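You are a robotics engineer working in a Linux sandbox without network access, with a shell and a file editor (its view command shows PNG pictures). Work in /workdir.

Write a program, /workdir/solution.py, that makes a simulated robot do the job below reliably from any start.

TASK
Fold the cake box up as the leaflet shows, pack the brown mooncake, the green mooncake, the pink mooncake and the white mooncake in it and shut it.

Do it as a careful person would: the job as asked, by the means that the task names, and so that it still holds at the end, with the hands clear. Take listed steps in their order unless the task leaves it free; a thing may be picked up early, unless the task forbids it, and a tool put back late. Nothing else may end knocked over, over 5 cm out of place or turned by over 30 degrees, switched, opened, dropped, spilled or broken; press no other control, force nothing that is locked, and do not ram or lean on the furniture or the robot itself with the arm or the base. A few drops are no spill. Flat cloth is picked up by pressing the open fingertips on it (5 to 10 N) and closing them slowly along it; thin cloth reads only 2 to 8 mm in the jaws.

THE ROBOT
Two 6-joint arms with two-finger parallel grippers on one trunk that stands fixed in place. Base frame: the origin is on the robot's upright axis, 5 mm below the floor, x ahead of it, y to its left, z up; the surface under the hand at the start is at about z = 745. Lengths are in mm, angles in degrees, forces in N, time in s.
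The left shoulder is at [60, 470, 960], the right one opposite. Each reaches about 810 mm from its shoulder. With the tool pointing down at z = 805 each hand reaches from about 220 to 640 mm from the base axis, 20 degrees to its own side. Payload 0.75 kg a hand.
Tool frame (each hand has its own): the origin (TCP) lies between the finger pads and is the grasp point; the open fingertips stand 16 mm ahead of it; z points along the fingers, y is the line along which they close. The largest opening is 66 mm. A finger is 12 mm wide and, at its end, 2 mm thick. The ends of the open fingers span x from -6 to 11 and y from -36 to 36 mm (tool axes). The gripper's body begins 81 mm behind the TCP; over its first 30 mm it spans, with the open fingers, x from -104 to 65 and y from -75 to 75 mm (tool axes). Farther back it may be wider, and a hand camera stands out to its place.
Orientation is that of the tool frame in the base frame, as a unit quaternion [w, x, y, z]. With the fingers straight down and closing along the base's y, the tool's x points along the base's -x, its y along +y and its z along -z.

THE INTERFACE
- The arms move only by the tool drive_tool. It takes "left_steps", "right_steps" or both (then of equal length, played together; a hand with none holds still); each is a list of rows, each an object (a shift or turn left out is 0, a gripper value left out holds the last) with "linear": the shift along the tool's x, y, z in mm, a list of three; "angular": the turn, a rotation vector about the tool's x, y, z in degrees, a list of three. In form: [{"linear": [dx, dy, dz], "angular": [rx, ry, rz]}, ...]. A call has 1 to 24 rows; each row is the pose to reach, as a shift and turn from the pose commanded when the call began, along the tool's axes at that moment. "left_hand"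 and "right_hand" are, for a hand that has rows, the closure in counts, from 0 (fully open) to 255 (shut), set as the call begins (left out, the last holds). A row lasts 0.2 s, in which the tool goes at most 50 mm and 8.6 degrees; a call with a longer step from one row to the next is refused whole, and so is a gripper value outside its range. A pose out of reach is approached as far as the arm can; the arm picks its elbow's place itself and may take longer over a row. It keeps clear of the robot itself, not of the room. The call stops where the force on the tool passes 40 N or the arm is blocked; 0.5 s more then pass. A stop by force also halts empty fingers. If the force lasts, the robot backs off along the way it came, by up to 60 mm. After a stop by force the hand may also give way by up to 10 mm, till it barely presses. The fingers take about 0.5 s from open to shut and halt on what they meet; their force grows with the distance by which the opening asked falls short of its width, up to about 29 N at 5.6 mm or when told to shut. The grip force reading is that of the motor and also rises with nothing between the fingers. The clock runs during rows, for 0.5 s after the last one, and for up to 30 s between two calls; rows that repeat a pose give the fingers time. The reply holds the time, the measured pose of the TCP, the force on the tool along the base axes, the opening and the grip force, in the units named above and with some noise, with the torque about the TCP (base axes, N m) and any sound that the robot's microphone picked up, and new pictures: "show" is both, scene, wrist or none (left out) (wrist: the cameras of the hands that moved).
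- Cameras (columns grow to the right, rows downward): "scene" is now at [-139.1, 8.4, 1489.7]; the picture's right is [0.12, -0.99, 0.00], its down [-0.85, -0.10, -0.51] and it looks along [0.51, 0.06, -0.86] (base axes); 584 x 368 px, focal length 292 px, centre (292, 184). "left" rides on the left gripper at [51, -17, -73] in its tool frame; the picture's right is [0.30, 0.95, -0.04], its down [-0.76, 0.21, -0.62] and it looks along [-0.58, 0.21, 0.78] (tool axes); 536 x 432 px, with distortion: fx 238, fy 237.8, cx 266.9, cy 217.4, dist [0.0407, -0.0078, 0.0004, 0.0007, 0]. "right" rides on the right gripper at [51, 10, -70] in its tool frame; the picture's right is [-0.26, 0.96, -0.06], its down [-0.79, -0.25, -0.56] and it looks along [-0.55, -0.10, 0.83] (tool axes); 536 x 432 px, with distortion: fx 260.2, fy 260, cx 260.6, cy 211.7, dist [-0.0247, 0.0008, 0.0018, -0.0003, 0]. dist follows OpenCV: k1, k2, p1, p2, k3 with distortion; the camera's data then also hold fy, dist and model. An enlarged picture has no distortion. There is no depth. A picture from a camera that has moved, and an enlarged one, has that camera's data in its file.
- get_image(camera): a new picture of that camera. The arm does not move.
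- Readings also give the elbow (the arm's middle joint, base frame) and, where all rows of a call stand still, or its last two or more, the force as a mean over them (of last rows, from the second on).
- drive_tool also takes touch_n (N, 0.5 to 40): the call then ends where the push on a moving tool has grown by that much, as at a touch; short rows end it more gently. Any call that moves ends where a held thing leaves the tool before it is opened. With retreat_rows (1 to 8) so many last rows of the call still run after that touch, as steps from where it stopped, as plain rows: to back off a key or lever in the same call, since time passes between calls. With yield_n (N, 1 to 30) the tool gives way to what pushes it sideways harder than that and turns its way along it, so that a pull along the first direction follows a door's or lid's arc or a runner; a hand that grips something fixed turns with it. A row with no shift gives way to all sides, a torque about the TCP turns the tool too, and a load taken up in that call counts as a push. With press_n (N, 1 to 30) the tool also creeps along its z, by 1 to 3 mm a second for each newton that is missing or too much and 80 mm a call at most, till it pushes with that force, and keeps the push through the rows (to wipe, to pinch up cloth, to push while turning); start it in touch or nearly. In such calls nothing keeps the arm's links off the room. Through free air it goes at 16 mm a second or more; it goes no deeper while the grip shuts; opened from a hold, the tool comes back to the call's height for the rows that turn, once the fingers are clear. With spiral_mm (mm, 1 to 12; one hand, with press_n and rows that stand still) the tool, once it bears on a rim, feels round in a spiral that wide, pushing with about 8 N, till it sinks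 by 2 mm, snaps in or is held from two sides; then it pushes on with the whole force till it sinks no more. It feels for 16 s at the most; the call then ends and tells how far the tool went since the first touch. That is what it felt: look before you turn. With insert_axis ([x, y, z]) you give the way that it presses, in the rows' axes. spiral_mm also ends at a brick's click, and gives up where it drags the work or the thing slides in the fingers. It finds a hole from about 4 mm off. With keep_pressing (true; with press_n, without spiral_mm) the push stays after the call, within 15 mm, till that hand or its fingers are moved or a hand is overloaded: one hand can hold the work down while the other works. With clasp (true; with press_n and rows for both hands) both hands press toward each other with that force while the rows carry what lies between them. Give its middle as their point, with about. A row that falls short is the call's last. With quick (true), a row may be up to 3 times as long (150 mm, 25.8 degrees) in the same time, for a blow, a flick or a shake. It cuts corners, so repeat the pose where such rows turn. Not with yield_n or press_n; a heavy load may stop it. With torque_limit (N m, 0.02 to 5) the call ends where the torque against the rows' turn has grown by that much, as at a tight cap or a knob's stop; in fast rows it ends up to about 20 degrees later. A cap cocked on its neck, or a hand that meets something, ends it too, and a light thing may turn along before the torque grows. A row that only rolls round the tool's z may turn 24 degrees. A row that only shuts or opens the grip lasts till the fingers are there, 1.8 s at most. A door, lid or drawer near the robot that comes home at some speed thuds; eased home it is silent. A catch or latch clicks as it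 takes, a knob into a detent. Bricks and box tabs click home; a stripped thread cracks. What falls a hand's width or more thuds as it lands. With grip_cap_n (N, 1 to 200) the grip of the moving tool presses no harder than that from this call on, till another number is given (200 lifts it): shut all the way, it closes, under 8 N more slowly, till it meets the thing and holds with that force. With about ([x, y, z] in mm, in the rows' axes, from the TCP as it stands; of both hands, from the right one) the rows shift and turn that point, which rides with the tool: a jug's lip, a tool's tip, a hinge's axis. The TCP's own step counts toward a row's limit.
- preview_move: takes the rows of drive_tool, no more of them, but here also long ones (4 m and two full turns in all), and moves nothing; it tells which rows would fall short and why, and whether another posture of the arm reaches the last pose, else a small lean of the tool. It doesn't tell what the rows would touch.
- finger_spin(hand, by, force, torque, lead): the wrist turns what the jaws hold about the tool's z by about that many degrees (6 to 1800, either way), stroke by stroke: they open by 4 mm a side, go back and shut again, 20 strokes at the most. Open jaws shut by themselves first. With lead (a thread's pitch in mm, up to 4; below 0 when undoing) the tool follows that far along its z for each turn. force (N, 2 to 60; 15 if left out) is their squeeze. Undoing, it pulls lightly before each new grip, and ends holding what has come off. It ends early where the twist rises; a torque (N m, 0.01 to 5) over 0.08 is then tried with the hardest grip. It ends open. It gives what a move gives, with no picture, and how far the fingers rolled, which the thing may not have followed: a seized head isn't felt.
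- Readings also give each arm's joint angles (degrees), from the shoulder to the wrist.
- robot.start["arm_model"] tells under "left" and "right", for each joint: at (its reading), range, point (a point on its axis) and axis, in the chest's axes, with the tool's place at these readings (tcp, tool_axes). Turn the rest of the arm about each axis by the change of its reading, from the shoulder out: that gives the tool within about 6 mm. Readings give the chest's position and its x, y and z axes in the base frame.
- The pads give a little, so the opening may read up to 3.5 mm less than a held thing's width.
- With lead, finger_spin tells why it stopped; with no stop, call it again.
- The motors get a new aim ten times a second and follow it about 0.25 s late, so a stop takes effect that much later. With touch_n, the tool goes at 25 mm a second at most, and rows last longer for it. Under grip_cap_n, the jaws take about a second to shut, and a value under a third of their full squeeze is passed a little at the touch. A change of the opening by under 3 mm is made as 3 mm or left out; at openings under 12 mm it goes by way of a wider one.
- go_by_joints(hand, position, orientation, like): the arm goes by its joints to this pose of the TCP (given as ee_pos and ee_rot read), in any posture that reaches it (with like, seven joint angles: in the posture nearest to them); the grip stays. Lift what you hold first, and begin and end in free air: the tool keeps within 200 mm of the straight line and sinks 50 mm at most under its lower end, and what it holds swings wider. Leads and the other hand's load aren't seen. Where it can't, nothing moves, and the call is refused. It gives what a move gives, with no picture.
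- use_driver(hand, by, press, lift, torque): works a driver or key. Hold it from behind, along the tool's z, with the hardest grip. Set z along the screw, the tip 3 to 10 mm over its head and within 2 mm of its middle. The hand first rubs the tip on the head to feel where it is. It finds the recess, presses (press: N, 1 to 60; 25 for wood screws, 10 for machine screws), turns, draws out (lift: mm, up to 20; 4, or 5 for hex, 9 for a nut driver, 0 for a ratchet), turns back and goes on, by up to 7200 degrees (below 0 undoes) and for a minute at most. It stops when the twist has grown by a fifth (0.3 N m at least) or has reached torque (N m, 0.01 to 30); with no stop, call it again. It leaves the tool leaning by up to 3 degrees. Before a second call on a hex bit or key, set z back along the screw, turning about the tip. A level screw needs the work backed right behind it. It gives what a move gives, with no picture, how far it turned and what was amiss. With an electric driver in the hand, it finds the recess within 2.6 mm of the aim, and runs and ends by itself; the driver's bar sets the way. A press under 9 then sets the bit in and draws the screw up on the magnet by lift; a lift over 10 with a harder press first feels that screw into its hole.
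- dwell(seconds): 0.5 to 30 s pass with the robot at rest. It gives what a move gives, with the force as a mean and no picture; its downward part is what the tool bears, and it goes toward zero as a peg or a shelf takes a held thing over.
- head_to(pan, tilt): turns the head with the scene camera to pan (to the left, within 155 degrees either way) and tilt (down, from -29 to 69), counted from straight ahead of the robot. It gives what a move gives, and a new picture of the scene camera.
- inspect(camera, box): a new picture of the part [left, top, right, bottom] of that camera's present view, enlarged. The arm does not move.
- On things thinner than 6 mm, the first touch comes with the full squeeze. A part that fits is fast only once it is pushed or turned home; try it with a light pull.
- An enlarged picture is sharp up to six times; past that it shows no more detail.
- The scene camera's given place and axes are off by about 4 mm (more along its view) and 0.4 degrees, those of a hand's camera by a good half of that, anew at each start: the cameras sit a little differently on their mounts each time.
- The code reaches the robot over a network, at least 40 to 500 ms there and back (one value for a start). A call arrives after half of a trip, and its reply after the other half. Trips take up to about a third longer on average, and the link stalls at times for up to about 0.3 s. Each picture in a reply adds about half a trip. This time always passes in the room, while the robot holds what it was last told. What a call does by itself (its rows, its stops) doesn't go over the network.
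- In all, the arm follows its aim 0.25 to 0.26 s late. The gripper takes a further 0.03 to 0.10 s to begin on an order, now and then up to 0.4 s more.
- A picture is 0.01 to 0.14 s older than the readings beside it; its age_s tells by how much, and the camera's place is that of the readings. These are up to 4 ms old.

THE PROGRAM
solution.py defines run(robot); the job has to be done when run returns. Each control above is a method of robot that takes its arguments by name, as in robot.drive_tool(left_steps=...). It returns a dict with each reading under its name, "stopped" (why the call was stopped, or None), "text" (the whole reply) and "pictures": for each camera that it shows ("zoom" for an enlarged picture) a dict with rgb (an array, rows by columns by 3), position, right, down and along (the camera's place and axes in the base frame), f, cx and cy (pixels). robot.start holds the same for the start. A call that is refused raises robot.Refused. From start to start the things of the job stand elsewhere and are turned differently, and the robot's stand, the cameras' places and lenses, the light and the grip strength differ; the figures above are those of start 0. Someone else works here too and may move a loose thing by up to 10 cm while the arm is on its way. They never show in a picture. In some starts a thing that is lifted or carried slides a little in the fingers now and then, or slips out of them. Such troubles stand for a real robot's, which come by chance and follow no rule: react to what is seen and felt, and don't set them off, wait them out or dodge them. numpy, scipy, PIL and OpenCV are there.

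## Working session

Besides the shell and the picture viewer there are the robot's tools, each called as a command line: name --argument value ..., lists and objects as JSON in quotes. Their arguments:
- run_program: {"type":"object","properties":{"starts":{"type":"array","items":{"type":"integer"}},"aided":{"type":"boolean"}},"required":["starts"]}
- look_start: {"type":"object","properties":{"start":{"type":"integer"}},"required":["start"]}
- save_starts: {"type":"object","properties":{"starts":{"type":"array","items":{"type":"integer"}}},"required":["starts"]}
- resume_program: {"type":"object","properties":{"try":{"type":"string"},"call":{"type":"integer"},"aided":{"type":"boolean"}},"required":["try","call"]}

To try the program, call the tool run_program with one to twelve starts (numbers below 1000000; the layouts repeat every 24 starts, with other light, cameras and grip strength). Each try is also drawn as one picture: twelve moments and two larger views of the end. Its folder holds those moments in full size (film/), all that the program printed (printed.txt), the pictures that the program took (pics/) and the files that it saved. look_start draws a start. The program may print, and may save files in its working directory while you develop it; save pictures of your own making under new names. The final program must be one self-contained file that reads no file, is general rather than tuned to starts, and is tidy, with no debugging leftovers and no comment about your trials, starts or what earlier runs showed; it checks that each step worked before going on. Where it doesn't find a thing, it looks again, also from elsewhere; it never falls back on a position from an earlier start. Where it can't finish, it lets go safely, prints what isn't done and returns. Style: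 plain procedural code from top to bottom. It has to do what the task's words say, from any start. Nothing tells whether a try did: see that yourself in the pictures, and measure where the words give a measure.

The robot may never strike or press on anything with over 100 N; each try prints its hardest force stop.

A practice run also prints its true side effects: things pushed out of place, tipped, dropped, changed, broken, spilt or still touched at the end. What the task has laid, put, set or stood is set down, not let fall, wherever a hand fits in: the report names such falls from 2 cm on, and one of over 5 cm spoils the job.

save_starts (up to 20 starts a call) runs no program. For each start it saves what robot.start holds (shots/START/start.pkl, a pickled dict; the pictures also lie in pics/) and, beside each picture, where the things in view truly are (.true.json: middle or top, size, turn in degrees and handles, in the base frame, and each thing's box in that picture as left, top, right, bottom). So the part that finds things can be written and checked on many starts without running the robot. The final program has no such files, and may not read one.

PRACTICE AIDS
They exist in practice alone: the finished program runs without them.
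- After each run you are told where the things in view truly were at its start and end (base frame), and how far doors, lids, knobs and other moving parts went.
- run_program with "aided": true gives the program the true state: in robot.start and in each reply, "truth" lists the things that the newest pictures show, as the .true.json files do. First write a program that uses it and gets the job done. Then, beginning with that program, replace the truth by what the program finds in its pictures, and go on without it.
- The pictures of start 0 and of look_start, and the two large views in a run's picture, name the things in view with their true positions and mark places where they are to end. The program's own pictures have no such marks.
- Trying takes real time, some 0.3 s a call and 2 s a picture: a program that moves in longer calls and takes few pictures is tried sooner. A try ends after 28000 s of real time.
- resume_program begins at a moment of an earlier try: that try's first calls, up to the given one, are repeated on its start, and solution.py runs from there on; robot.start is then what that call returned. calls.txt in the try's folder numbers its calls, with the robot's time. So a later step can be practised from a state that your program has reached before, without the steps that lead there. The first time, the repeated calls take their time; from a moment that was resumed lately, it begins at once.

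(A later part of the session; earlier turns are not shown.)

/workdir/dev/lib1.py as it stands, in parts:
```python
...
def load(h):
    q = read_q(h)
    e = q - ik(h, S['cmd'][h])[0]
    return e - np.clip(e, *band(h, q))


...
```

```bash
cd /workdir && cat dev/lib2.py dev/lib3.py
```

```text
PIV = {'left side': (-86.5, 0), 'right side': (86.5, 0), 'front wall': (0, -76.6), 'back wall': (0, 76.6)}


def boxpose():
    T = S['truth']
    n = T['cake box']['n']
    a, b = [0j], [complex(*T['cake box']['centre'][:2])]
    piv = dict(PIV)
    if abs(T['back wall']['now']) < 3 and abs(T['lid']['now']) < 3:
        piv.update({'lid': (0, 127.5), 'lid flap': (0, 271)})
    for k, v in piv.items():
        if k in T and T[k]['n'] == n:
            a.append(complex(*v)); b.append(complex(*T[k]['pivot'][:2]))
    a, b = np.array(a), np.array(b)
    g = np.angle(((b - b.mean()) * np.conj(a - a.mean())).sum() + 3000 * np.exp(1j * np.radians(T['cake box']['yaw'])))
    o = b.mean() - a.mean() * np.exp(1j * g)
    return pose(rot(Z, np.degrees(g)), [o.real, o.imag, S['B'][2, 3]])


def yaw(B):
    return np.degrees(np.arctan2(B[1, 0], B[0, 0]))


def ang(n):
    return S['truth'][n]['now']


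def gap(h):
    return S['last'][h + '_finger_gap']


def here(h):
    return np.linalg.inv(S['B']) @ tip(h)


def see(tag='see'):
    for h in HANDS:
        if S.get('dirty' + h) and here(h)[2, 3] > 60:
            sync(h, 10)
            S['dirty' + h] = False
    zoom(at(S['B'], S.get('eye', [0, 60, 20])), S.get('wide', 280), 'see')
    report(tag)
    S['B'] = boxpose()
    if 'push' in S: save()


def wait(s, tag=''):
    note(S['robot'].dwell(seconds=s))
    if tag:
        report(tag)


def best_roll(h, R, p):
    return min([R, R @ rot(Z, 180)], key=lambda R: abs(ik(h, S['B'] @ pose(R, p))[0][5]))


def one(h):
    def G(T=None, g=None, push=None, **kw):
        if g is not None:
            kw[h[0] + 'gap'] = g
        if push is not None:
            kw['push'] = {h: np.array([0, 0, -push])}
        return go(**{h: T}, **kw)
    return G


def rise(h, z=90, **kw):
    T = here(h)
    if T[2, 3] < z - 5:
        T[2, 3] = z
        one(h)(T, **kw)


def park(h):
    rise(h, 120)
    s = SIDE[h]
    one(h)(np.linalg.inv(S['B']) @ pose(DOWN, [330, 520 * s, 960]), joint=True, mm=45, deg=8)


def drag(x, y, spot=(0, 40), h='left'):
    G = one(h)
    for k in range(3):
        d = np.r_[at(np.linalg.inv(S['B']), [x, y, 0])[:2], 0]
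        if np.linalg.norm(d) < 8:
            return
        p = np.r_[spot, 0.]
        R = best_roll(h, DOWN, p)
        rise(h, g=66)
        G(pose(R, p + 90 * Z), joint=True, g=66)
        G(pose(R, p + 5 * Z), mm=20)
        G(pose(R, p - Z), mm=2, push=3)
        G(pose(R, p - Z + d + 6 * unit(d)), mm=10, push=6)
        T = here(h)
        G(T, push=3)
        rise(h)
        see('dragged')


def recover(h):
    S['cmd'][h] = read_pose(S['last'], h)
    S['push'][h] = np.zeros(3)
    T = here(h)
    one(h)([T @ pose(np.eye(3), [0, 0, -6])], g=min(66, gap(h) + 6))
    one(h)([T @ pose(np.eye(3), [0, 0, -45])], g=min(66, gap(h) + 25))
    rise(h)
    sync(h, 10)


def flap(h, name, hinge, out, L, goal, most=158):
    G = one(h)
    H = np.array([*hinge, 0.])
    out = np.array([*out, 0.])
    ax = np.cross(out, Z)
    R0 = best_roll(h, axes(-Z, out), H)

    def Q(rho, a, g, z):
        M = rot(ax, rho)
        return pose(M @ R0, H - a * out + Z * (z + 1.7 * np.sin(np.radians(max(rho, 0)))) + M @ out * g / 2)

    def arc(r0, r1, a, g, z=-1):
        return [Q(u, a, g, z) for u in np.linspace(r0, r1, int(abs(r1 - r0) / 7) + 2)[1:]]

    def land(rho, a, g, clear, press):
        rise(h)
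        G(Q(rho, a - clear, g, 80), joint=True, g=g, grip_cap_n=200, mm=45, deg=8)
        G([Q(rho, a - clear, g, 20), Q(rho, a, g, 5)], mm=20)
        G(Q(rho, a, g, -1), mm=2, push=1)
        if press:
            G(Q(rho, a, g, -1), push=press)

    def lift(th):
        flat = th < 10
        a = 6
        wide = min(66, a + L + 4)
        land(-2.2 * flat, a, wide, 0 if flat else 2, 16 if flat else 12)
        for stage in range(5):
            g = gap(h)
            while g > 0 and gap(h) < g + 3:
                g = max(g - 9, 0)
                G(Q(-2.2 * flat, a, g + 4, -1), g=g, grip_cap_n=10, push=16 if flat else 12)
            g = gap(h)
            report('pinch')
            top = 42 if g > 12 else 35
            G([Q(u, a, g, -1) for u in (-1, 0, 1.5, 3.5)] + arc(3.5, top, a, g), g=max(0, g - 14), push=16 if flat else 14, deg=3.3, hold=7, tag='roll')
            done = gap(h) < g - 11 or gap(h) < 12
            g = gap(h)
            G(Q(top, a, g + 8, -1), g=min(66, g + 5), push=2)
            G(Q(top, a, min(wide, g + 16), -1), g=min(wide, g + 12), push=2)
            G(arc(top, 0, a, min(wide, g + 20)), g=min(wide, g + 20), push=2, deg=8.3, tag='back')
            flat = False
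            if done:
                break
        G(Q(0, a, gap(h), 4))
        G(Q(0, a, gap(h), 90), g=66, mm=20)

    def overfold(th, top):
        a = min(50, 65 - L * np.cos(np.radians(th)))
        press = 12
        land(0, a, 66, 14, press)
        g = 66
        while g > a + 8:
            g = max(g - 9, a + 8)
            G(Q(3, a, g, -1), g=g, push=press)
        G(arc(3, 35, a, g), push=press, deg=5, tag='rolled')
        n = np.array([np.sin(np.radians(top)), -np.cos(np.radians(top))])
        g1 = (1.5 + a * n[0] - 2.3 * n[1]) / np.sin(np.radians(top - 32))
        for g in np.linspace(g, g1 - 1.5, 5)[1:]:
            G(Q(35, a, g + 1.5, -1), g=g, push=press, tag='close')
        G(Q(32, a, gap(h), -1), push=press, tag=f'th{top:.0f}')
        wait(10, 'held')
        for g in np.linspace(gap(h), a + 12, 6)[1:]:
            G(Q(32, a, g + 3, -1), g=g, push=3)
        G(arc(32, 0, a, g, 3) + [Q(0, a, g, 90)], deg=8.3)

    top = None
    for k in range(8):
        th = ang(name)
        if th > goal - 3:
            return
        try:
            if th < 50:
                lift(th)
            else:
                top = most if top is None else top + (goal - th) * 1.3
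                overfold(th, top)
        except RuntimeError:
            recover(h)
        see()


STATES = {}


def save():
    keep = {k: S[k] for k in ('cmd', 'B', 'truth', 'push', 'want', 'n')}
    keep['scene'] = {k: v for k, v in S['scene'].items() if k != 'rgb'}
    for h in HANDS:
        cam = S['robot'].start['pictures'].get(h)
        keep['cam' + h] = S.get('cam' + h) or {k: v for k, v in cam.items() if k != 'rgb'}
        keep['M' + h] = S['M' + h] if 'M' + h in S else np.linalg.inv(read_pose(S['robot'].start, h)) @ cam_pose(cam)
    STATES[S['n']] = pickle.loads(pickle.dumps((keep, OFF)))
    pickle.dump(STATES, open('states.pkl', 'wb'))


def restore(robot):
    keep, off = pickle.loads(STATE)
    S.update(keep, robot=robot)
    OFF.update(off)
    S['log'] = [None] * (S['n'] + 1)
    wait(.5)

def radial(h, p, tilt, roll=0):
    d = at(S['B'], p) - [60, 470 * SIDE[h], 0]
    return S['B'][:3, :3].T @ tool(np.degrees(np.arctan2(d[1], d[0])), tilt, roll)


def hold(h, x, y, tilt=25, roll=0, press=14):
    G = one(h)
    p = np.array([x, y, 0.])
    R = radial(h, p, tilt, roll)
    dz = 6 * abs(R[2, 0]) + 2 * abs(R[2, 1])
    rise(h)
    G(pose(R, p + 90 * Z), joint=True, g=0, mm=45, deg=8)
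    G(pose(R, p + (dz + 5) * Z), mm=20)
    G(pose(R, p + (dz - 1) * Z), mm=2, push=2)
    G(pose(R, p + (dz - 1) * Z), push=press, tag='hold')


def section(R, depth):
    lo = np.array([(x, y, 0) for x in (-6, 6) for y in (-2, 2)]) @ R.T
    hi = np.array([(x, y, -50) for x in (-24.5, 17.5) for y in (-24, 24)]) @ R.T
    return np.r_[lo, lo + (hi - lo) * ((depth - lo[:, 2]) / (hi[:, 2] - lo[:, 2]))[:, None]] * [1, 1, 0]


def ear(h, name, sx, sy, tops, tilt=25, roll=0, z=30, r=38):
    G = one(h)
    for top in tops:
        H = np.array([86.5 * sx, 73.1 * sy, 0])
        R = radial(h, H, tilt, roll)
        P = section(R, 48 - z)

        def Q(e, off=0, up=0):
            e = np.radians(e)
            d = np.array([-sx * np.sin(e), sy * np.cos(e), 0])
            n = np.array([sx * np.cos(e), sy * np.sin(e), 0])
            return pose(R, H + (r - P[4:].mean(0) @ d) * d + (1.5 + off - (P @ n).min()) * n + (z + up) * Z)
        e0 = ang(name)
        rise(h)
        G(Q(e0, 10, 60), joint=True, g=0, mm=45, deg=8)
        G(Q(e0, 10), mm=20)
        es = np.linspace(e0, top, 13)
        for i in range(0, 12, 3):
            G([Q(e) for e in es[i + 1:i + 4]], mm=6, tag=f'e{es[i+3]:.0f}', look=True)
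        wait(5, 'held')
        G([Q(e) for e in np.linspace(top, 65, 5)] + [Q(65, 0, 70)], mm=10)
        see()


def boxpts(x0, x1, y, z0, z1):
    g = np.meshgrid(np.linspace(x0, x1, int((x1 - x0) / 10) + 2), np.linspace(-y, y, int(y / 5) + 2), np.linspace(z0, z1, int((z1 - z0) / 10) + 2))
    return np.stack(g, -1).reshape(-1, 3)


def cloud(h):
    g = gap(h) / 2
    T, el, wr = fk(h, read_q(h))
    P = np.r_[boxpts(-4, 9, g + 2, 6, 16), boxpts(-15, 15, g + 14, -14, -10), boxpts(-28, 28, g + 26, -80, -40), boxpts(-32, 32, 75, -110, -81), boxpts(-32, 32, 35, -150, -110), boxpts(30, 65, 25, -95, -60), boxpts(-104, -30, 21, -140, -95), boxpts(-25, 25, 30, -225, -150)]
    return np.r_[at(T, P), np.linspace(el, wr, 20)]


def clearance():
    from scipy.spatial import cKDTree
    return cKDTree(cloud('left')).query(cloud('right'))[0].min()


def ear(h, name, sx, sy, tops, z=33, r=38):
    G = one(h)
    for top in tops:
        H = np.array([86.5 * sx, 73.1 * sy, 0])
        lean = 40 * np.cos(np.radians(ang('left side' if sx < 0 else 'right side')))

        def Q(e, up=0):
            e = np.radians(e)
            d = np.array([-sx * np.sin(e), sy * np.cos(e), 0])
            return leaned(h, pose(axes(-Z, flip * np.cross(Z, d)), H + sx * lean * X + r * d + (z + up + 2 * np.sin(e)) * Z))
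        best = []
        for flip in (1, -1):
            best.append(max(abs(ik(h, S['B'] @ Q(e))[0][5]) for e in range(-10, 160, 10)))
        flip = 1 if best[0] < best[1] else -1
        e0 = ang(name)
        rise(h)
        G(Q(e0, 50), joint=True, g=24, mm=45, deg=8)
        G(Q(e0), mm=15)
        G(g=0, grip_cap_n=12, hold=2, tag='grip')
        es = np.linspace(e0, top, 25)
        for i in range(0, 24, 6):
            G([Q(e) for e in es[i + 1:i + 7]], deg=8, tag=f'e{es[i+6]:.0f} {clearance():.0f}', look=True)
        wait(6, 'held')
        G([Q(e) for e in np.linspace(top, 95, 9)], g=12, deg=8)
        G(Q(95, 60), g=24, mm=15)
        see()


def leaned(h, T, most=578):
    W = S['B'] @ T
    v = W[:3, 3] - [60, 470 * SIDE[h], 0]
    for a in np.arange(0, 60, .5):
        U = pose(rot(np.cross(v, Z), a) @ W[:3, :3], W[:3, 3])
        q, d = ik(h, U @ np.linalg.inv(TIP))
        if d < most and q[1] < 66:
            break
    return np.linalg.inv(S['B']) @ U


def slide(x, y, psi):
    for k in range(3):
        D = np.linalg.inv(S['B']) @ pose(rot(Z, psi), [x, y, S['B'][2, 3]])
        if np.linalg.norm(D[:3, 3]) < 8 and abs(yaw(D)) < 3:
            return
        spot = {'left': (0, 200), 'right': (0, -150)}
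        hold('left', *spot['left'], 0, press=4)
        hold('right', *spot['right'], 25, press=4)
        T = {h: here(h) for h in HANDS}
        go(**{h: [pose(T[h][:3, :3], at(between(np.eye(4), D, u), T[h][:3, 3] - Z)) for u in np.linspace(0, 1, 9)[1:]] for h in HANDS}, mm=8, push={h: -4 * Z + 2 * unit(at(D, T[h][:3, 3]) - T[h][:3, 3]) for h in HANDS})
        go(**{h: here(h) for h in HANDS})
        for h in HANDS:
            rise(h)
        see('slid')


def front():
    h = 'right'
    G = one(h)
    H = np.array([22, -76.6, -1.5])
    R0 = best_roll(h, axes(-Z, -Y), H)

    def Q(o, z, rho, g):
        M = rot(-X, rho)
        return pose(M @ R0, H - o * Y + z * Z + M @ Y * g / 2)
    rise(h)
    G(Q(105, 70, -50, 66), joint=True, g=66, mm=45, deg=8, grip_cap_n=200)
    G(Q(100, 8, -50, 66), mm=20)
    G(Q(75, 1.5, -50, 66), mm=8)
    G(Q(52, 1, -50, 66), mm=4, tag='in', look=True)
    A = lambda a, r: (r * np.cos(np.radians(a)) + 1.5 * np.sin(np.radians(a)), r * np.sin(np.radians(a)))
    G([Q(*A(a, r), -50, 66) for a, r in ((10, 49), (25, 47), (45, 46))], mm=6, tag='a45', look=True)
    G([Q(*A(a, 45), r, 66) for a, r in ((60, -52), (75, -54), (88, -55))], mm=6, tag='a90', look=True, keep=1)
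    for k in range(2):
        G(Q(1.5, 44, -55, 66), keep=1, hold=3, tag='settle', look=True)
    see()
    roll()


def roll():
    h = 'right'
    G = one(h)
    H = np.array([22, -76.6, -1.5])
    R0 = best_roll(h, axes(-Z, -Y), H)

    def Q(o, z, rho, g):
        M = rot(-X, rho)
        return pose(M @ R0, H - o * Y + z * Z + M @ Y * g / 2)
    G(Q(1.5, 30, -55, 66), mm=4, tag='down', look=True)
    for o, z, rho, g in ((2, 32, -52, 52), (3, 32, -45, 48), (5, 30, -30, 46), (6, 27, -15, 42), (6, 24, -8, 35), (5, 22, -5, 28), (3, 20, -2, 19), (2, 20, 0, 11)):
        G(Q(o, z, rho, g), g=g, mm=5, deg=4, tag=f'g{g} {clearance():.0f}', look=True, push=3 * (g < 50))
    rise('left')
    see()
    top()


def top():
    h = 'left'
    G = one(h)
    p = np.array([-65, -71, 51.])
    R = rot(-X, 5) @ rot(Y, -25) @ tool(-90, 0, 0)
    print(ik(h, S['B'] @ pose(R, p)))
    G(pose(here(h)[:3, :3], [-60, 120, 120]), joint=True, g=0, mm=45, deg=8)
    G([pose(R, [-80, 120, 120]), pose(R, p + [-20, 0, 40])], joint=True, g=0, mm=45, deg=8)
    G(pose(R, p + 12 * Z), mm=15, tag=f'over {clearance():.0f}', look=True)
    G(pose(R, p + 2 * Z), mm=3, push=2)
    one('right')(g=0, grip_cap_n=8, hold=3, tag='squeeze', look=True)
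    for f in (6, 10, 14, 18, 22):
        G(pose(R, p + 2 * Z), mm=3, push=f, tag=f'f{f} {gap("right"):.1f}', look=True)
    wait(3, 'held')
    one('right')(g=20, hold=3, tag='open', look=True)
    wait(3, 'held')
    G(pose(R, p + 12 * Z), mm=15, tag='up', look=True)
    G(pose(R, p + [-20, 0, 70]))
    one('right')(g=30, hold=3, tag='open', look=True)
    see()


def brace():
    h = 'right'
    G = one(h)
    p = np.array([30, -78., 50])
    R = rot(-X, -55) @ best_roll(h, axes(-Z, -Y), p)
    G(pose(R, p + [0, -25, 50]), joint=True, g=11, mm=45, deg=8, grip_cap_n=200)
    G([pose(R, p + [0, -15, 2]), pose(R, p + [0, -1, 2])], mm=10, tag='touch', look=True)
    G([pose(R, p + [0, 5, 2])], mm=2, tag='over', look=True)
    G([pose(R, p + [0, 5, -3])], mm=2, tag='brace', push=8, look=True)


def lidpose(b, l):
    return pose(rot(X, b), [0, 76.6, -1.5]) @ pose(rot(X, l), [0, 50.9, 0])


def flappose(b, l, f):
    return lidpose(b, l) @ pose(rot(X, f), [0, 143.5, 0])


def lid1():
    h = 'left'
    G = one(h)
    f = ang('lid flap')
    R0 = best_roll(h, axes(-Z, Y), [0, 270, 20])
    Q = lambda t, up=0: flappose(.62 * t, .38 * t, f) @ pose(rot(X, -88) @ R0, [0, 22 + up, 0])
    G(Q(0, 50), joint=True, g=20, mm=45, deg=8)
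    G(Q(0), mm=15)
    G(g=0, grip_cap_n=15, hold=2, tag='grip')
    for t in (25, 50, 75):
        G([Q(u) for u in np.linspace(t - 25, t, 5)[1:]], tag=f't{t} {clearance():.0f}', look=True)
    wait(4, 'held')
    G([Q(u) for u in np.linspace(75, 33, 6)[1:]], tag='back', look=True)
    G(g=24, hold=2, grip_cap_n=200)
    G(Q(33, 50))
    see()


def lid2():
    h = 'left'
    G = one(h)
    R = tool(-75, 50, 0)
    b, l = ang('back wall'), ang('lid')
    Q = lambda b, l, r, d=0: pose(R, at(lidpose(b, l), [-20, r, -1.5 - d]))
    G([pose(R, [-20, 290, 190])], joint=True, g=0, mm=45, deg=8)
    G([Q(b, l, 175, 30), Q(b, l, 125, 25)], mm=15, tag='under', look=True)
    for b, l, r, d in ((38, 15, 115, 12), (55, 18, 100, 4), (75, 22, 85, 3), (89, 30, 80, 3), (89, 45, 80, 3), (89, 60, 80, 2)):
        G(Q(b, l, r, d), mm=8, tag=f'{b},{l} {clearance():.0f}', look=True)
    T = here('right')
    one('right')([pose(T[:3, :3], T[:3, 3] + [0, -5, 8]), pose(T[:3, :3], T[:3, 3] + [0, -60, 40])], mm=10)
    see()


def lid3():
    h = 'right'
    G, L = one('right'), one('left')
    b, l, f = ang('back wall'), ang('lid'), ang('lid flap')
    R0 = best_roll(h, axes(-Z, -Y), [20, -70, 50])

    def Q(b, l, f, d=0, rho=None):
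        A, C = at(lidpose(b, l), [20, 122, -2]), at(flappose(b, l, f), [20, 23, -1.5])
        g = np.linalg.norm(A - C)
        M = rot(X, np.degrees(np.arctan2(A[2] - C[2], A[1] - C[1])) if rho is None else rho)
        return pose(M @ R0, A - M @ Y * g / 2 + d * Z), g
    T, g = Q(b, l, f, 30)
    G(pose(T[:3, :3], T[:3, 3] - 60 * Y), joint=True, g=g, mm=45, deg=8)
    G([T, Q(b, l + 2, f + 5)[0]], mm=8, tag=f'on {clearance():.0f}', look=True)
    R = tool(-75, 45, 0)
    T = here('left')
    L([pose(R, T[:3, 3] + [0, 25, 10]), pose(R, [10, 100, 80]), pose(R, [20, 95, 40])], mm=20)
    L(pose(R, [20, 83, 40]), mm=4, tag='behind', look=True)
    see()
    for b, l, f in ((89, 63, 75), (88, 64, 90), (88, 66, 106), (88, 70, 108), (88, 74, 108), (88, 78, 106)):
        T, g = Q(b, l, f)
        F = (f - 55) / 40
        go(left=pose(R, [20, 83, 40]), right=T, rgap=g, push={'right': F * Y - .5 * Z, 'left': -F * Y}, mm=4, deg=4, tag=f'{b},{l},{f}', look=True)
    G([Q(b, l, f, 0, r)[0] for r in (30, 15, 0)], push=.5, deg=5, tag='off', look=True)
    G(Q(90, 90, f, 0, -5)[0], mm=5, push=1, tag='down', look=True)
    G(Q(90, 90, f, 0, -5)[0], push=10, tag='press', look=True)
    wait(8, 'held')
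    rise('right')
    see()
```

```bash
cd /workdir && cat dev/lib1.py; cat tools/mk.sh tools/rep.sh tools/state.py tools/mont.py; cat dev/lib0.py | head -150
```

```text
TIP = pose(np.eye(3), [2.5, 0, 16])
OFFS = {416: ([-0.72, -0.14, 0.02, 1.65, 0.66, 3.93], [-0.23, -0.36, 0.03, 0.82, 0.44, 1.11], (416.3, 22.2, 752.2), 14.15),
        433: ([0.51, 0.34, -0.38, -1.91, 0.54, 0.38], [0.75, 0.18, -0.14, -1.66, -0.21, -4.45], (433.4, 75.6, 743.8), 19.97)}
OFF = {}
KP = np.array([65, 255, 240, 78, 37, 10.4])
SHORT = {'left side': 'LS', 'right side': 'RS', 'left front ear': 'LF', 'right front ear': 'RF', 'left back ear': 'LB', 'right back ear': 'RB', 'front wall': 'FW', 'wall top': 'WT',
         'inner wall': 'IW', 'back wall': 'BW', 'lid': 'LID', 'left lid wing': 'LW', 'right lid wing': 'RW', 'lid flap': 'FL'}


def tool(az, tilt, roll):
    return rot(Z, az) @ rot(Y, -tilt) @ DOWN @ rot(Z, roll)


def quat(R):
    x, y, z, w = Rot.from_matrix(R).as_quat()
    return [w, x, y, z]


def read_q(h):
    r = S['last']
    q = joints(r, h)
    return ik(h, pose(between(read_pose(r, h), fk(h, q)[0], .5)[:3, :3], r[h + '_ee_pos']))[0]


def tip(h):
    return fk(h, read_q(h) + OFF[h])[0] @ TIP


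def band(h, q):
    T, el, wr = fk(h, q)
    u = rot(Z, -SIDE[h] * q[0])[:, 0]
    e, f, t = (el - [60, 470 * SIDE[h], 0]) @ u, (wr - el) @ u, (T[:3, 3] - wr) @ u
    return (np.array([-.31, -.05 + .0013 * e + .0007 * f, .08, -.1, -.05 + .0015 * t, -.28]),
            np.array([.31, .2 + .005 * e + .0026 * f + .001 * t, .62 + .0013 * f, .1, .18 + .0015 * t, .22]))


def jac(h, q):
    p = (fk(h, q)[0] @ TIP)[:3, 3]
    return np.stack([((fk(h, q + e * .01)[0] @ TIP)[:3, 3] - p) / np.radians(.01) / 1000 for e in np.eye(6)], 1)


def load(h):
    q = read_q(h)
    e = q - ik(h, S['cmd'][h])[0]
    return e - np.clip(e, *band(h, q))


def felt(h):
    q = read_q(h)
    w = np.array([.15, 2.5, 1.5, .3, .15, 1])
    return np.linalg.lstsq(jac(h, q).T / w[:, None], np.radians(load(h)) * KP / w, rcond=None)[0]


def sync(h, lift=0):
    T = read_pose(S['last'], h)
    T[2, 3] += lift
    r = S['robot'].go_by_joints(hand=h, position=T[:3, 3].tolist(), orientation=quat(T[:3, :3]))
    S['cmd'][h] = T
    note(r, 'sync')


def setup(robot, key=None):
    begin(robot)
    l, r, c, yaw = OFFS[key or int(S['truth']['cake box']['centre'][0])]
    OFF.update(left=np.array(l), right=np.array(r))
    S['B'] = pose(rot(Z, yaw), c)
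    for h in HANDS:
        sync(h, 10)


def boxpose():
    b = S['truth']['cake box']
    return pose(rot(Z, b['yaw']), [b['centre'][0], b['centre'][1], S['B'][2, 3]])


def report(tag):
    r = S['last']
    b = S['truth']['cake box']
    s = f"{S['n']:3d} {tag:8s} " + ' '.join(f"{v}{S['truth'][k]['now']:.0f}" + ('' if S['truth'][k]['n'] == S['n'] else '?') for k, v in SHORT.items() if k in S['truth'] and abs(S['truth'][k]['now']) > .5)
    f = lambda v, n=1: ','.join(f'{x:.{n}f}' for x in v)
    s += f" | box {f(at(np.linalg.inv(S['B']), b['centre']), 0)} y{b['yaw']:.0f} t{b['tilt']}"
    for h in HANDS:
        p = at(np.linalg.inv(S['B']), tip(h)[:3, 3])
        if p[2] < 200 and h in S.get('moved', HANDS):
            s += f" | {h[0]} {f(p)} e {f((tip(h)[:3, 3] - S['want'][h][:3, 3]) @ S['B'][:3, :3])} g{r[h + '_finger_gap']:.0f}/{r[h + '_grip_force']:.0f} F {f(felt(h) @ S['B'][:3, :3])}"
    snd = [l for l in r['text'].split('\n') if 'sound' in l or 'heard' in l or 'click' in l or 'thud' in l]
    with open('report.txt', 'a') as f:
        print(s, *snd, file=f)


def go(left=None, right=None, tag='', joint=False, look=False, mm=30, deg=6, keep=0, push={}, **kw):
    ways = {h: [S['B'] @ T for T in (w if isinstance(w, list) else [w])] for h, w in (("left", left), ("right", right)) if w is not None}
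    S.setdefault('want', {})
    S['moved'] = list(ways) + [h for h in HANDS if kw.get(h[0] + 'gap') is not None]
    n = max([len(w) for w in ways.values()] + [0])
    ways = {h: [tip(h)] + w + [w[-1]] * (n - len(w)) for h, w in ways.items()}
    qs = {h: [] for h in ways}
    toq = lambda h, T: ik(h, T @ np.linalg.inv(TIP))[0] - OFF[h]
    for i in range(n):
        k = 1
        for h, w in ways.items():
            d, a = apart(w[i], w[i + 1])
            if joint:
                a = max(a, np.abs(toq(h, w[i]) - toq(h, w[i + 1])).max())
            k = max(k, int(np.ceil(d / mm)), int(np.ceil(a / deg)))
        for h, w in ways.items():
            for j in range(k):
                u = (j + 1) / k
                qs[h].append(toq(h, w[i]) * (1 - u) + toq(h, w[i + 1]) * u if joint else toq(h, between(w[i], w[i + 1], u)))
    a = {}
    old = S.setdefault('push', {h: np.zeros(3) for h in HANDS})
    new = {h: S['B'][:3, :3] @ push.get(h, np.zeros(3)) for h in ways}
    ramp = int(np.ceil(max([np.linalg.norm(new[h] - old[h]) / 4 for h in ways] + [1])))
    for h in ways:
        qs[h] += [qs[h][-1]] * (ramp - len(qs[h]))
        S['want'][h] = ways[h][-1]
        for T in ways[h][1:]:
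            q, d = ik(h, T @ np.linalg.inv(TIP))
            if d > 600 or abs(q[5]) > 172 or abs(q[3]) > 172 or q[4] > 124 or q[4] < 15:
                print('  LIMIT', h, q, d)
                break
        q0 = read_q(h)
        lo, hi = band(h, q0)
        s = np.clip((hi - (q0 - ik(h, S['cmd'][h])[0])) / (hi - lo), 0, 1)
        extra = load(h) * keep
        a[h] = []
        for j, q in enumerate(qs[h]):
            s = np.clip(s + (q - q0) / .15, 0, 1)
            q0 = q
            lo, hi = band(h, q)
            ff = np.degrees(jac(h, q).T @ (old[h] + (new[h] - old[h]) * min(1, (j + 1) / ramp)) / KP)
            a[h].append(fk(h, q - (hi + np.clip(s + ff / .3, 0, 1) * (lo - hi)) - extra + ff)[0])
    old.update(new)
    r = move(tag=tag, **a, mm=48, deg=8.4, **kw)
    if r['stopped'] and 'left the tool' in r['stopped']:
        back = {h: np.linalg.inv(S['B']) @ S['want'][h] for h in HANDS if h in S['want']}
        again = {h: old[h] @ S['B'][:3, :3] for h in HANDS}
        for h in HANDS:
            q = read_q(h)
            S['cmd'][h] = fk(h, q - np.mean(band(h, q), 0))[0]
            S['dirty' + h] = True
            old[h] = np.zeros(3)
        moved = S['moved']
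        r = go(**back, mm=min(mm, 10), deg=deg, push=again, **kw)
        S['moved'] = moved
    elif r['stopped']:
        dump()
        raise RuntimeError('stopped')
    if look:
        zoom(at(S['B'], S.get('eye', [0, 0, 20])), S.get('wide', 230))
    if tag:
        report(tag)
    return r


def P(R, x, y, z, fy=0):
    return pose(R, np.array([x, y, z]) - fy * R[:, 1])


def peek(h, p, half, tag='peek'):
    cam = S['robot'].start['pictures'].get(h) or S['cam' + h]
    M = S.setdefault('M' + h, np.linalg.inv(read_pose(S['robot'].start, h)) @ cam_pose(cam))
    C = tip(h) @ np.linalg.inv(TIP) @ M
    W = at(S['B'], p)
    c = pixels(cam, C, W)
    w = max(36, half * cam['f'] / ((W - C[:3, 3]) @ C[:3, 2]))
    c = np.clip(c, [w, w * .8], [536 - w, 432 - w * .8])
    return note(S['robot'].inspect(camera=h, box=[int(v) for v in (c[0] - w, c[1] - w * .8, c[0] + w, c[1] + w * .8)]), tag)
cd /workdir; cat dev/lib0.py dev/vis0.py dev/lib1.py dev/lib2.py dev/lib3.py dev/$1.py > solution.py
if [ -n "$2" ]; then python3 tools/state.py $2 $3 >> solution.py; fi
cd /workdir; d=$(ls -d runs/* | tail -1); echo $d; tail -n ${1:-100} $d/report.txt | cut -c1-${2:-220}
import pickle,sys,glob,numpy as np
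d=glob.glob('/workdir/runs/%03d_*'%int(sys.argv[1]))[0]
print('STATE =',pickle.dumps(pickle.load(open(d+'/states.pkl','rb'))[int(sys.argv[2])]))
import sys
from PIL import Image, ImageDraw
import os
def mont(files,out,cols=3,scale=1.0):
    ims=[Image.open(f).convert('RGB') for f in files]
    w=int(max(i.width for i in ims)*scale);h=int(max(i.height for i in ims)*scale)
    W=Image.new('RGB',(w*min(cols,len(ims)),h*((len(ims)+cols-1)//cols)))
    for k,(i,f) in enumerate(zip(ims,files)):
        i=i.resize((int(i.width*scale),int(i.height*scale)),Image.LANCZOS)
        d=ImageDraw.Draw(i);t='/'.join(f.split('/')[-3:]).replace('/pics','').replace('.png','').replace('runs/','');d.rectangle((0,0,6*len(t)+4,12),fill=0);d.text((2,0),t,fill=(255,255,0))
        W.paste(i,(w*(k%cols),h*(k//cols)))
    W.save(out)
if __name__=='__main__':
    mont(sys.argv[3:],'/tmp/a.png',int(sys.argv[1]),float(sys.argv[2]))
import pickle
import numpy as np
import cv2
from scipy.spatial.transform import Rotation as Rot
np.set_printoptions(suppress=True, precision=1, linewidth=200)

HANDS = ("left", "right")
SIDE = {"left": 1.0, "right": -1.0}
S = {"cmd": {}, "last": None, "log": [], "truth": {}, "n": 0}


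def unit(v):
    v = np.asarray(v, float)
    return v / np.linalg.norm(v)


def rot(axis, deg):
    return Rot.from_rotvec(unit(axis) * np.radians(deg)).as_matrix()


def pose(R, p):
    T = np.eye(4)
    T[:3, :3] = R
    T[:3, 3] = p
    return T


def read_pose(r, h):
    w, x, y, z = r[h + "_ee_rot"]
    return pose(Rot.from_quat([x, y, z, w]).as_matrix(), r[h + "_ee_pos"])


X, Y, Z = np.eye(3)
TOOL0 = np.array([[0, 0, 1.], [0, 1, 0], [-1, 0, 0]])


def fk(h, q):
    s = SIDE[h]
    R1 = rot(Z, -s * q[0])
    R2 = R1 @ rot(Y, q[1])
    R3 = R2 @ rot(Y, q[2] - 90)
    R6 = R3 @ rot(X, -s * q[3]) @ rot(Y, q[4]) @ rot(X, -s * q[5])
    sh = np.array([60, 470 * s, 960.])
    el = sh + R2 @ [59.55, 0, 300]
    wr = el + R3 @ [300, 0, 0]
    return pose(R6 @ TOOL0, wr + R6 @ [199.7, 0, 0]), el, wr


def ik(h, T):
    s = SIDE[h]
    w = T[:3, 3] - 199.7 * T[:3, 2] - [60, 470 * s, 960.]
    az = np.degrees(np.arctan2(w[1], w[0]))
    d = np.linalg.norm(w)
    a, b = 305.85, 300.0
    dd = min(d, a + b - 1e-3)
    elev = np.degrees(np.arcsin(w[2] / d))
    al = np.degrees(np.arccos((a * a + dd * dd - b * b) / (2 * a * dd)))
    be = np.degrees(np.arccos((b * b + dd * dd - a * a) / (2 * b * dd)))
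    q1 = 90 - (elev + al) - 11.227
    q2 = 90 - (elev - be) - q1
    M = (rot(Z, az) @ rot(Y, q1 + q2 - 90)).T @ T[:3, :3] @ TOOL0.T
    q4 = np.degrees(np.arccos(np.clip(M[0, 0], -1, 1)))
    q3 = np.degrees(np.arctan2(M[1, 0], -M[2, 0]))
    q5 = np.degrees(np.arctan2(M[0, 1], M[0, 2]))
    return np.array([-s * az, q1, q2, -s * q3, q4, -s * q5]), d


def joints(r, h):
    q = r[h + "_joint angles"]
    return np.array([q[0], q[1], q[3], q[4], q[5], q[6]])


def note(r, tag=""):
    S["n"] += 1
    if "left_ee_pos" in r:
        S["last"] = r
    for t in r.get("truth") or []:
        S["truth"][t["name"].replace("cake box ", "")] = dict(t, n=S["n"])
    T = S["truth"]
    if "lid" in T and T["lid"]["n"] == S["n"] and T["back wall"]["n"] != S["n"]:
        T["back wall"]["now"] = np.degrees(np.arctan2(T["lid"]["pivot"][2] - T["cake box"]["centre"][2], np.linalg.norm(np.subtract(T["lid"]["pivot"], T["cake box"]["centre"])[:2]) - 76.6))
    S["log"].append(dict(n=S["n"], tag=tag, cmd={h: S["cmd"][h].copy() for h in S["cmd"]}, r={k: v for k, v in r.items() if k != "pictures"},
                         pics={k: {a: b for a, b in v.items()} for k, v in (r.get("pictures") or {}).items()}))
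    return r


def dump():
    pickle.dump(S["log"], open("log.pkl", "wb"))


def begin(robot):
    S["robot"] = robot
    for h in HANDS:
        S["cmd"][h] = read_pose(robot.start, h)
    S["n"] = -1
    note(robot.start)


def between(A, B, u):
    rv = Rot.from_matrix(A[:3, :3].T @ B[:3, :3]).as_rotvec()
    return pose(A[:3, :3] @ Rot.from_rotvec(rv * u).as_matrix(), A[:3, 3] + u * (B[:3, 3] - A[:3, 3]))


def apart(A, B):
    return np.linalg.norm(A[:3, 3] - B[:3, 3]), np.degrees(Rot.from_matrix(A[:3, :3].T @ B[:3, :3]).magnitude())


def move(left=None, right=None, lgap=None, rgap=None, mm=40, deg=8, hold=0, show=None, tag="", **kw):
    ways = {h: (w if isinstance(w, list) else [w]) for h, w in (("left", left), ("right", right)) if w is not None}
    gaps = {h: g for h, g in (("left", lgap), ("right", rgap)) if g is not None}
    for h in gaps:
        ways.setdefault(h, [S["cmd"][h]])
    n = max(len(w) for w in ways.values())
    ways = {h: [S["cmd"][h]] + w + [w[-1]] * (n - len(w)) for h, w in ways.items()}
    rows = {h: [] for h in ways}
    for i in range(n):
        k = 1
        for w in ways.values():
            d, a = apart(w[i], w[i + 1])
            k = max(k, int(np.ceil(d / mm)), int(np.ceil(a / deg)))
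        for h, w in ways.items():
            rows[h] += [between(w[i], w[i + 1], (j + 1) / k) for j in range(k)]
    for h in rows:
        rows[h] += [rows[h][-1]] * hold
    total = len(next(iter(rows.values())))
    for i in range(0, total, 24):
        args = dict(kw)
        for h in rows:
            inv = np.linalg.inv(S["cmd"][h])
            ds = [inv @ T for T in rows[h][i:i + 24]]
            args[h + "_steps"] = [{"linear": D[:3, 3].tolist(), "angular": np.degrees(Rot.from_matrix(D[:3, :3]).as_rotvec()).tolist()} for D in ds]
            if h in gaps:
                args[h + "_hand"] = int(round(255 * (1 - np.clip(gaps[h] / 66, 0, 1))))
        if show and i + 24 >= total:
            args["show"] = show
        r = S["robot"].drive_tool(**args)
        for h in rows:
            S["cmd"][h] = rows[h][i:i + 24][-1]
        note(r, tag)
        if "out of reach" in r["text"]:
            r["stopped"] = [l for l in r["text"].split("\n") if "out of reach" in l][0]
        if r["stopped"]:
            print("STOPPED", S["n"], tag, r["stopped"].replace("; the commanded pose is now the measured one", ""))
            break
    return r


def project(cam, P):
    d = np.asarray(P, float) - cam["position"]
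    z = d @ cam["along"]
```

```bash
cd /workdir && for i in 13 14 15 16 17 18 19 20; do echo "#### e$i"; cat dev/e$i.py | head -40; done; sed -n 150,200p dev/lib0.py; ls runs | tail -60 | tr '\n' ' '
```

```text
#### e13

def run(robot):
    restore(robot)
    flap('left','right side',(86.5,0),(1,0),51.5,88)
    drag(400,100,(0,0))
    hold('left',0,110)
    ear('right','left front ear',-1,-1,[140])
    ear('right','right front ear',1,-1,[150],tilt=35)
    dump()
#### e14

def run(robot):
    restore(robot)
    slide(390,5,0)
    hold('left',20,180,10)
    ear('right','left front ear',-1,-1,[140])
    ear('right','right front ear',1,-1,[150])
    hold('right',20,-165,15)
    ear('left','left back ear',-1,1,[150])
    ear('left','right back ear',1,1,[155])
    dump()
#### e15

def run(robot):
    restore(robot)
    S['eye']=[0,-60,30];S['wide']=170
    park('left')
    flap('right','inner wall',(0,-127.5),(0,-1),56,25)
    hold('left',0,35,30)
    see()
    front()
    dump()
#### e16

def run(robot):
    restore(robot)
    S['eye']=[0,-60,30];S['wide']=170
    hold('left',-15,25,15,-130)
    see()
    front()
    dump()
#### e17

def run(robot):
    restore(robot)
    S['eye']=[0,-60,30];S['wide']=170
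    top()
    dump()
#### e18

def run(robot):
    restore(robot)
    park('right')
    park('left')
    head_at([390,120,745])
    S['eye']=[0,150,10];S['wide']=240
    see()
    flap('left','left lid wing',(-82.1,214),(-1,0),43.2,90,most=150)
    flap('left','right lid wing',(82.1,214),(1,0),43.2,90,most=150)
    flap('left','lid flap',(0,271),(0,1),42,96,most=158)
    park('left')
    see()
    dump()
#### e19

def run(robot):
    restore(robot)
    S['eye']=[0,80,50];S['wide']=240
    brace()
    lid1()
    lid2()
    lid3()
    one('left')(pose(here('left')[:3,:3],[0,130,100]));park('left');park('right');see();wait(30)
    see()
    dump()
#### e20

def run(robot):
    restore(robot)
    S['eye']=[0,80,50];S['wide']=240
    lid3()
    one('left')(pose(here('left')[:3,:3],[0,130,100]));park('left');park('right');see();wait(30)
    see()
    dump()
    z = d @ cam["along"]
    return np.stack([cam["cx"] + cam["f"] * (d @ cam["right"]) / z, cam["cy"] + cam["f"] * (d @ cam["down"]) / z], -1)


def zoom(P, half, tag=""):
    cam = S["scene"]
    c = project(cam, P)
    w = half * cam["f"] / ((np.asarray(P) - cam["position"]) @ cam["along"])
    b = [int(max(0, c[0] - w)), int(max(0, c[1] - w * .63)), int(min(584, c[0] + w)), int(min(368, c[1] + w * .63))]
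    return note(S["robot"].inspect(camera="scene", box=b), tag)


def head_at(P):
    d = np.asarray(P) - [-135, 0, 1495]
    r = note(S["robot"].head_to(pan=float(np.degrees(np.arctan2(d[1], d[0]))), tilt=float(np.degrees(np.arctan2(-d[2], np.hypot(d[0], d[1]))))), "head")
    S["scene"] = r["pictures"]["scene"]
    return r


def axes(z, y):
    z = unit(z)
    x = unit(np.cross(y, z))
    return np.stack([x, np.cross(z, x), z], 1)


DOWN = axes(-Z, Y)
015_start13 016_start13 017_start13 018_start13 019_start13 020_start12 021_start13 022_start13 023_start13 024_start13 025_start13 026_start13 027_start13 028_start13 029_start13 030_start13 031_start13 032_start13 033_start13 034_start13 035_start13 036_start13 037_start13 038_start13 039_start13 040_start13 041_start13 042_start13 043_start13 044_start13 045_start13 046_start13 047_start13 048_start13 049_start13 050_start13 051_start0 051_start1 051_start10 051_start11 051_start2 051_start3 051_start4 051_start5 051_start6 051_start7 051_start8 051_start9 052_start12 052_start13 052_start14 052_start15 052_start16 052_start17 052_start18 052_start19 052_start20 052_start21 052_start22 052_start23 
```

View /workdir/start0/pics/000_scene.png

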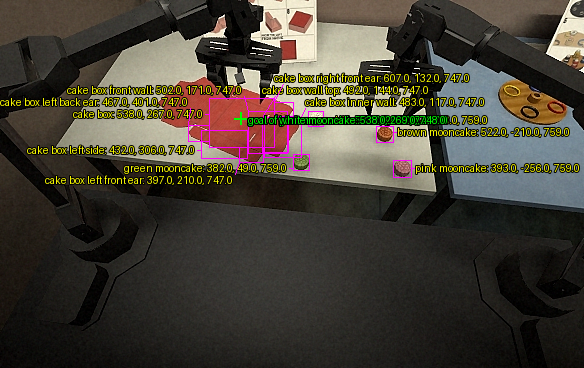

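```bash
cd /workdir && cat /tmp/common.py; ls /tmp/*.py; python3 - <<'E'
import pickle,glob
for d in sorted(glob.glob('runs/0[345]*_start13')):
    try: L=pickle.load(open(d+'/log.pkl','rb'))
    except Exception as e: print(d,'-'); continue
    L=[l for l in L if l]
    print(d,len(L),L[0]['n'],L[-1]['n'],[l['n'] for l in L if l['tag']=='see'])
E
```

```text
import glob,pickle,time,sys
for f in ('a_geom','c_vision'): exec(open(f'/workdir/src/{f}.py').read())
np.set_printoptions(suppress=True,precision=1,linewidth=200)
FLAT={n:0 for n in PANELS if n!='floor'}
def read_pose(r,h):
    w,x,y,z=r[h+'_ee_rot'];return pose(Rotation.from_quat([x,y,z,w]).as_matrix(),r[h+'_ee_pos'])
def read_q(r,h):
    q=np.delete(r[h+'_joint angles'],2)
    return joints_for(h,pose(between(read_pose(r,h),forward(h,q)[0],.5)[:3,:3],r[h+'_ee_pos']))
def truebox(r):
    T={t['name'].replace('cake box ',''):t for t in r['truth']}
    a,b=[0j],[complex(*T['cake box']['centre'][:2])]
    for k,v in {'left side': (-86.5, 0), 'right side': (86.5, 0), 'front wall': (0, -76.6), 'back wall': (0, 76.6),'lid': (0, 127.5), 'lid flap': (0, 271)}.items():
        if k in T: a.append(complex(*v));b.append(complex(*T[k]['pivot'][:2]))
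    a,b=np.array(a),np.array(b)
    g=np.angle(((b-b.mean())*np.conj(a-a.mean())).sum()+3000*np.exp(1j*np.radians(T['cake box']['yaw'])))
    o=b.mean()-a.mean()*np.exp(1j*g);c=T['cake box']
    return level(o.real,o.imag,(c['centre'][2]+1.5+c['foot_top_z'][1])/2,np.degrees(g))
/tmp/c.py
/tmp/c2.py
/tmp/common.py
/tmp/d.py
/tmp/d2.py
/tmp/k.py
/tmp/m.py
/tmp/o.py
/tmp/o1.py
/tmp/o2.py
/tmp/o3.py
/tmp/show.py
/tmp/t1.py
/tmp/t2.py
/tmp/t3.py
/tmp/t4.py
/tmp/t5.py
/tmp/t6.py
/tmp/t7.py
/tmp/w.py
runs/030_start13 -
runs/031_start13 22 71 92 []
runs/032_start13 36 71 106 []
runs/033_start13 114 71 184 [81, 108, 118, 138, 158, 165, 182]
runs/034_start13 14 166 179 [173]
runs/035_start13 96 166 261 [179, 192, 211, 226, 246, 261]
runs/036_start13 77 262 338 [294, 299, 338]
runs/037_start13 54 300 353 [323, 353]
runs/038_start13 60 300 359 [323, 342]
runs/039_start13 55 300 354 [321, 334, 354]
runs/040_start13 32 295 326 [300]
runs/041_start13 41 295 335 [300, 314, 334]
runs/042_start13 47 315 361 [337, 361]
runs/043_start13 29 338 366 [366]
runs/044_start13 182 367 548 [372, 400, 421, 433, 477, 497, 525, 545, 548]
runs/045_start13 16 549 564 []
runs/046_start13 25 549 573 [571]
runs/047_start13 56 549 604 [571, 599, 604]
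runs/048_start13 81 526 606 [548, 565, 598, 604, 606]
runs/049_start13 29 566 594 [573, 593]
runs/050_start13 37 566 602 [573, 594, 600, 602]
runs/052_start13 43 0 42 []
```

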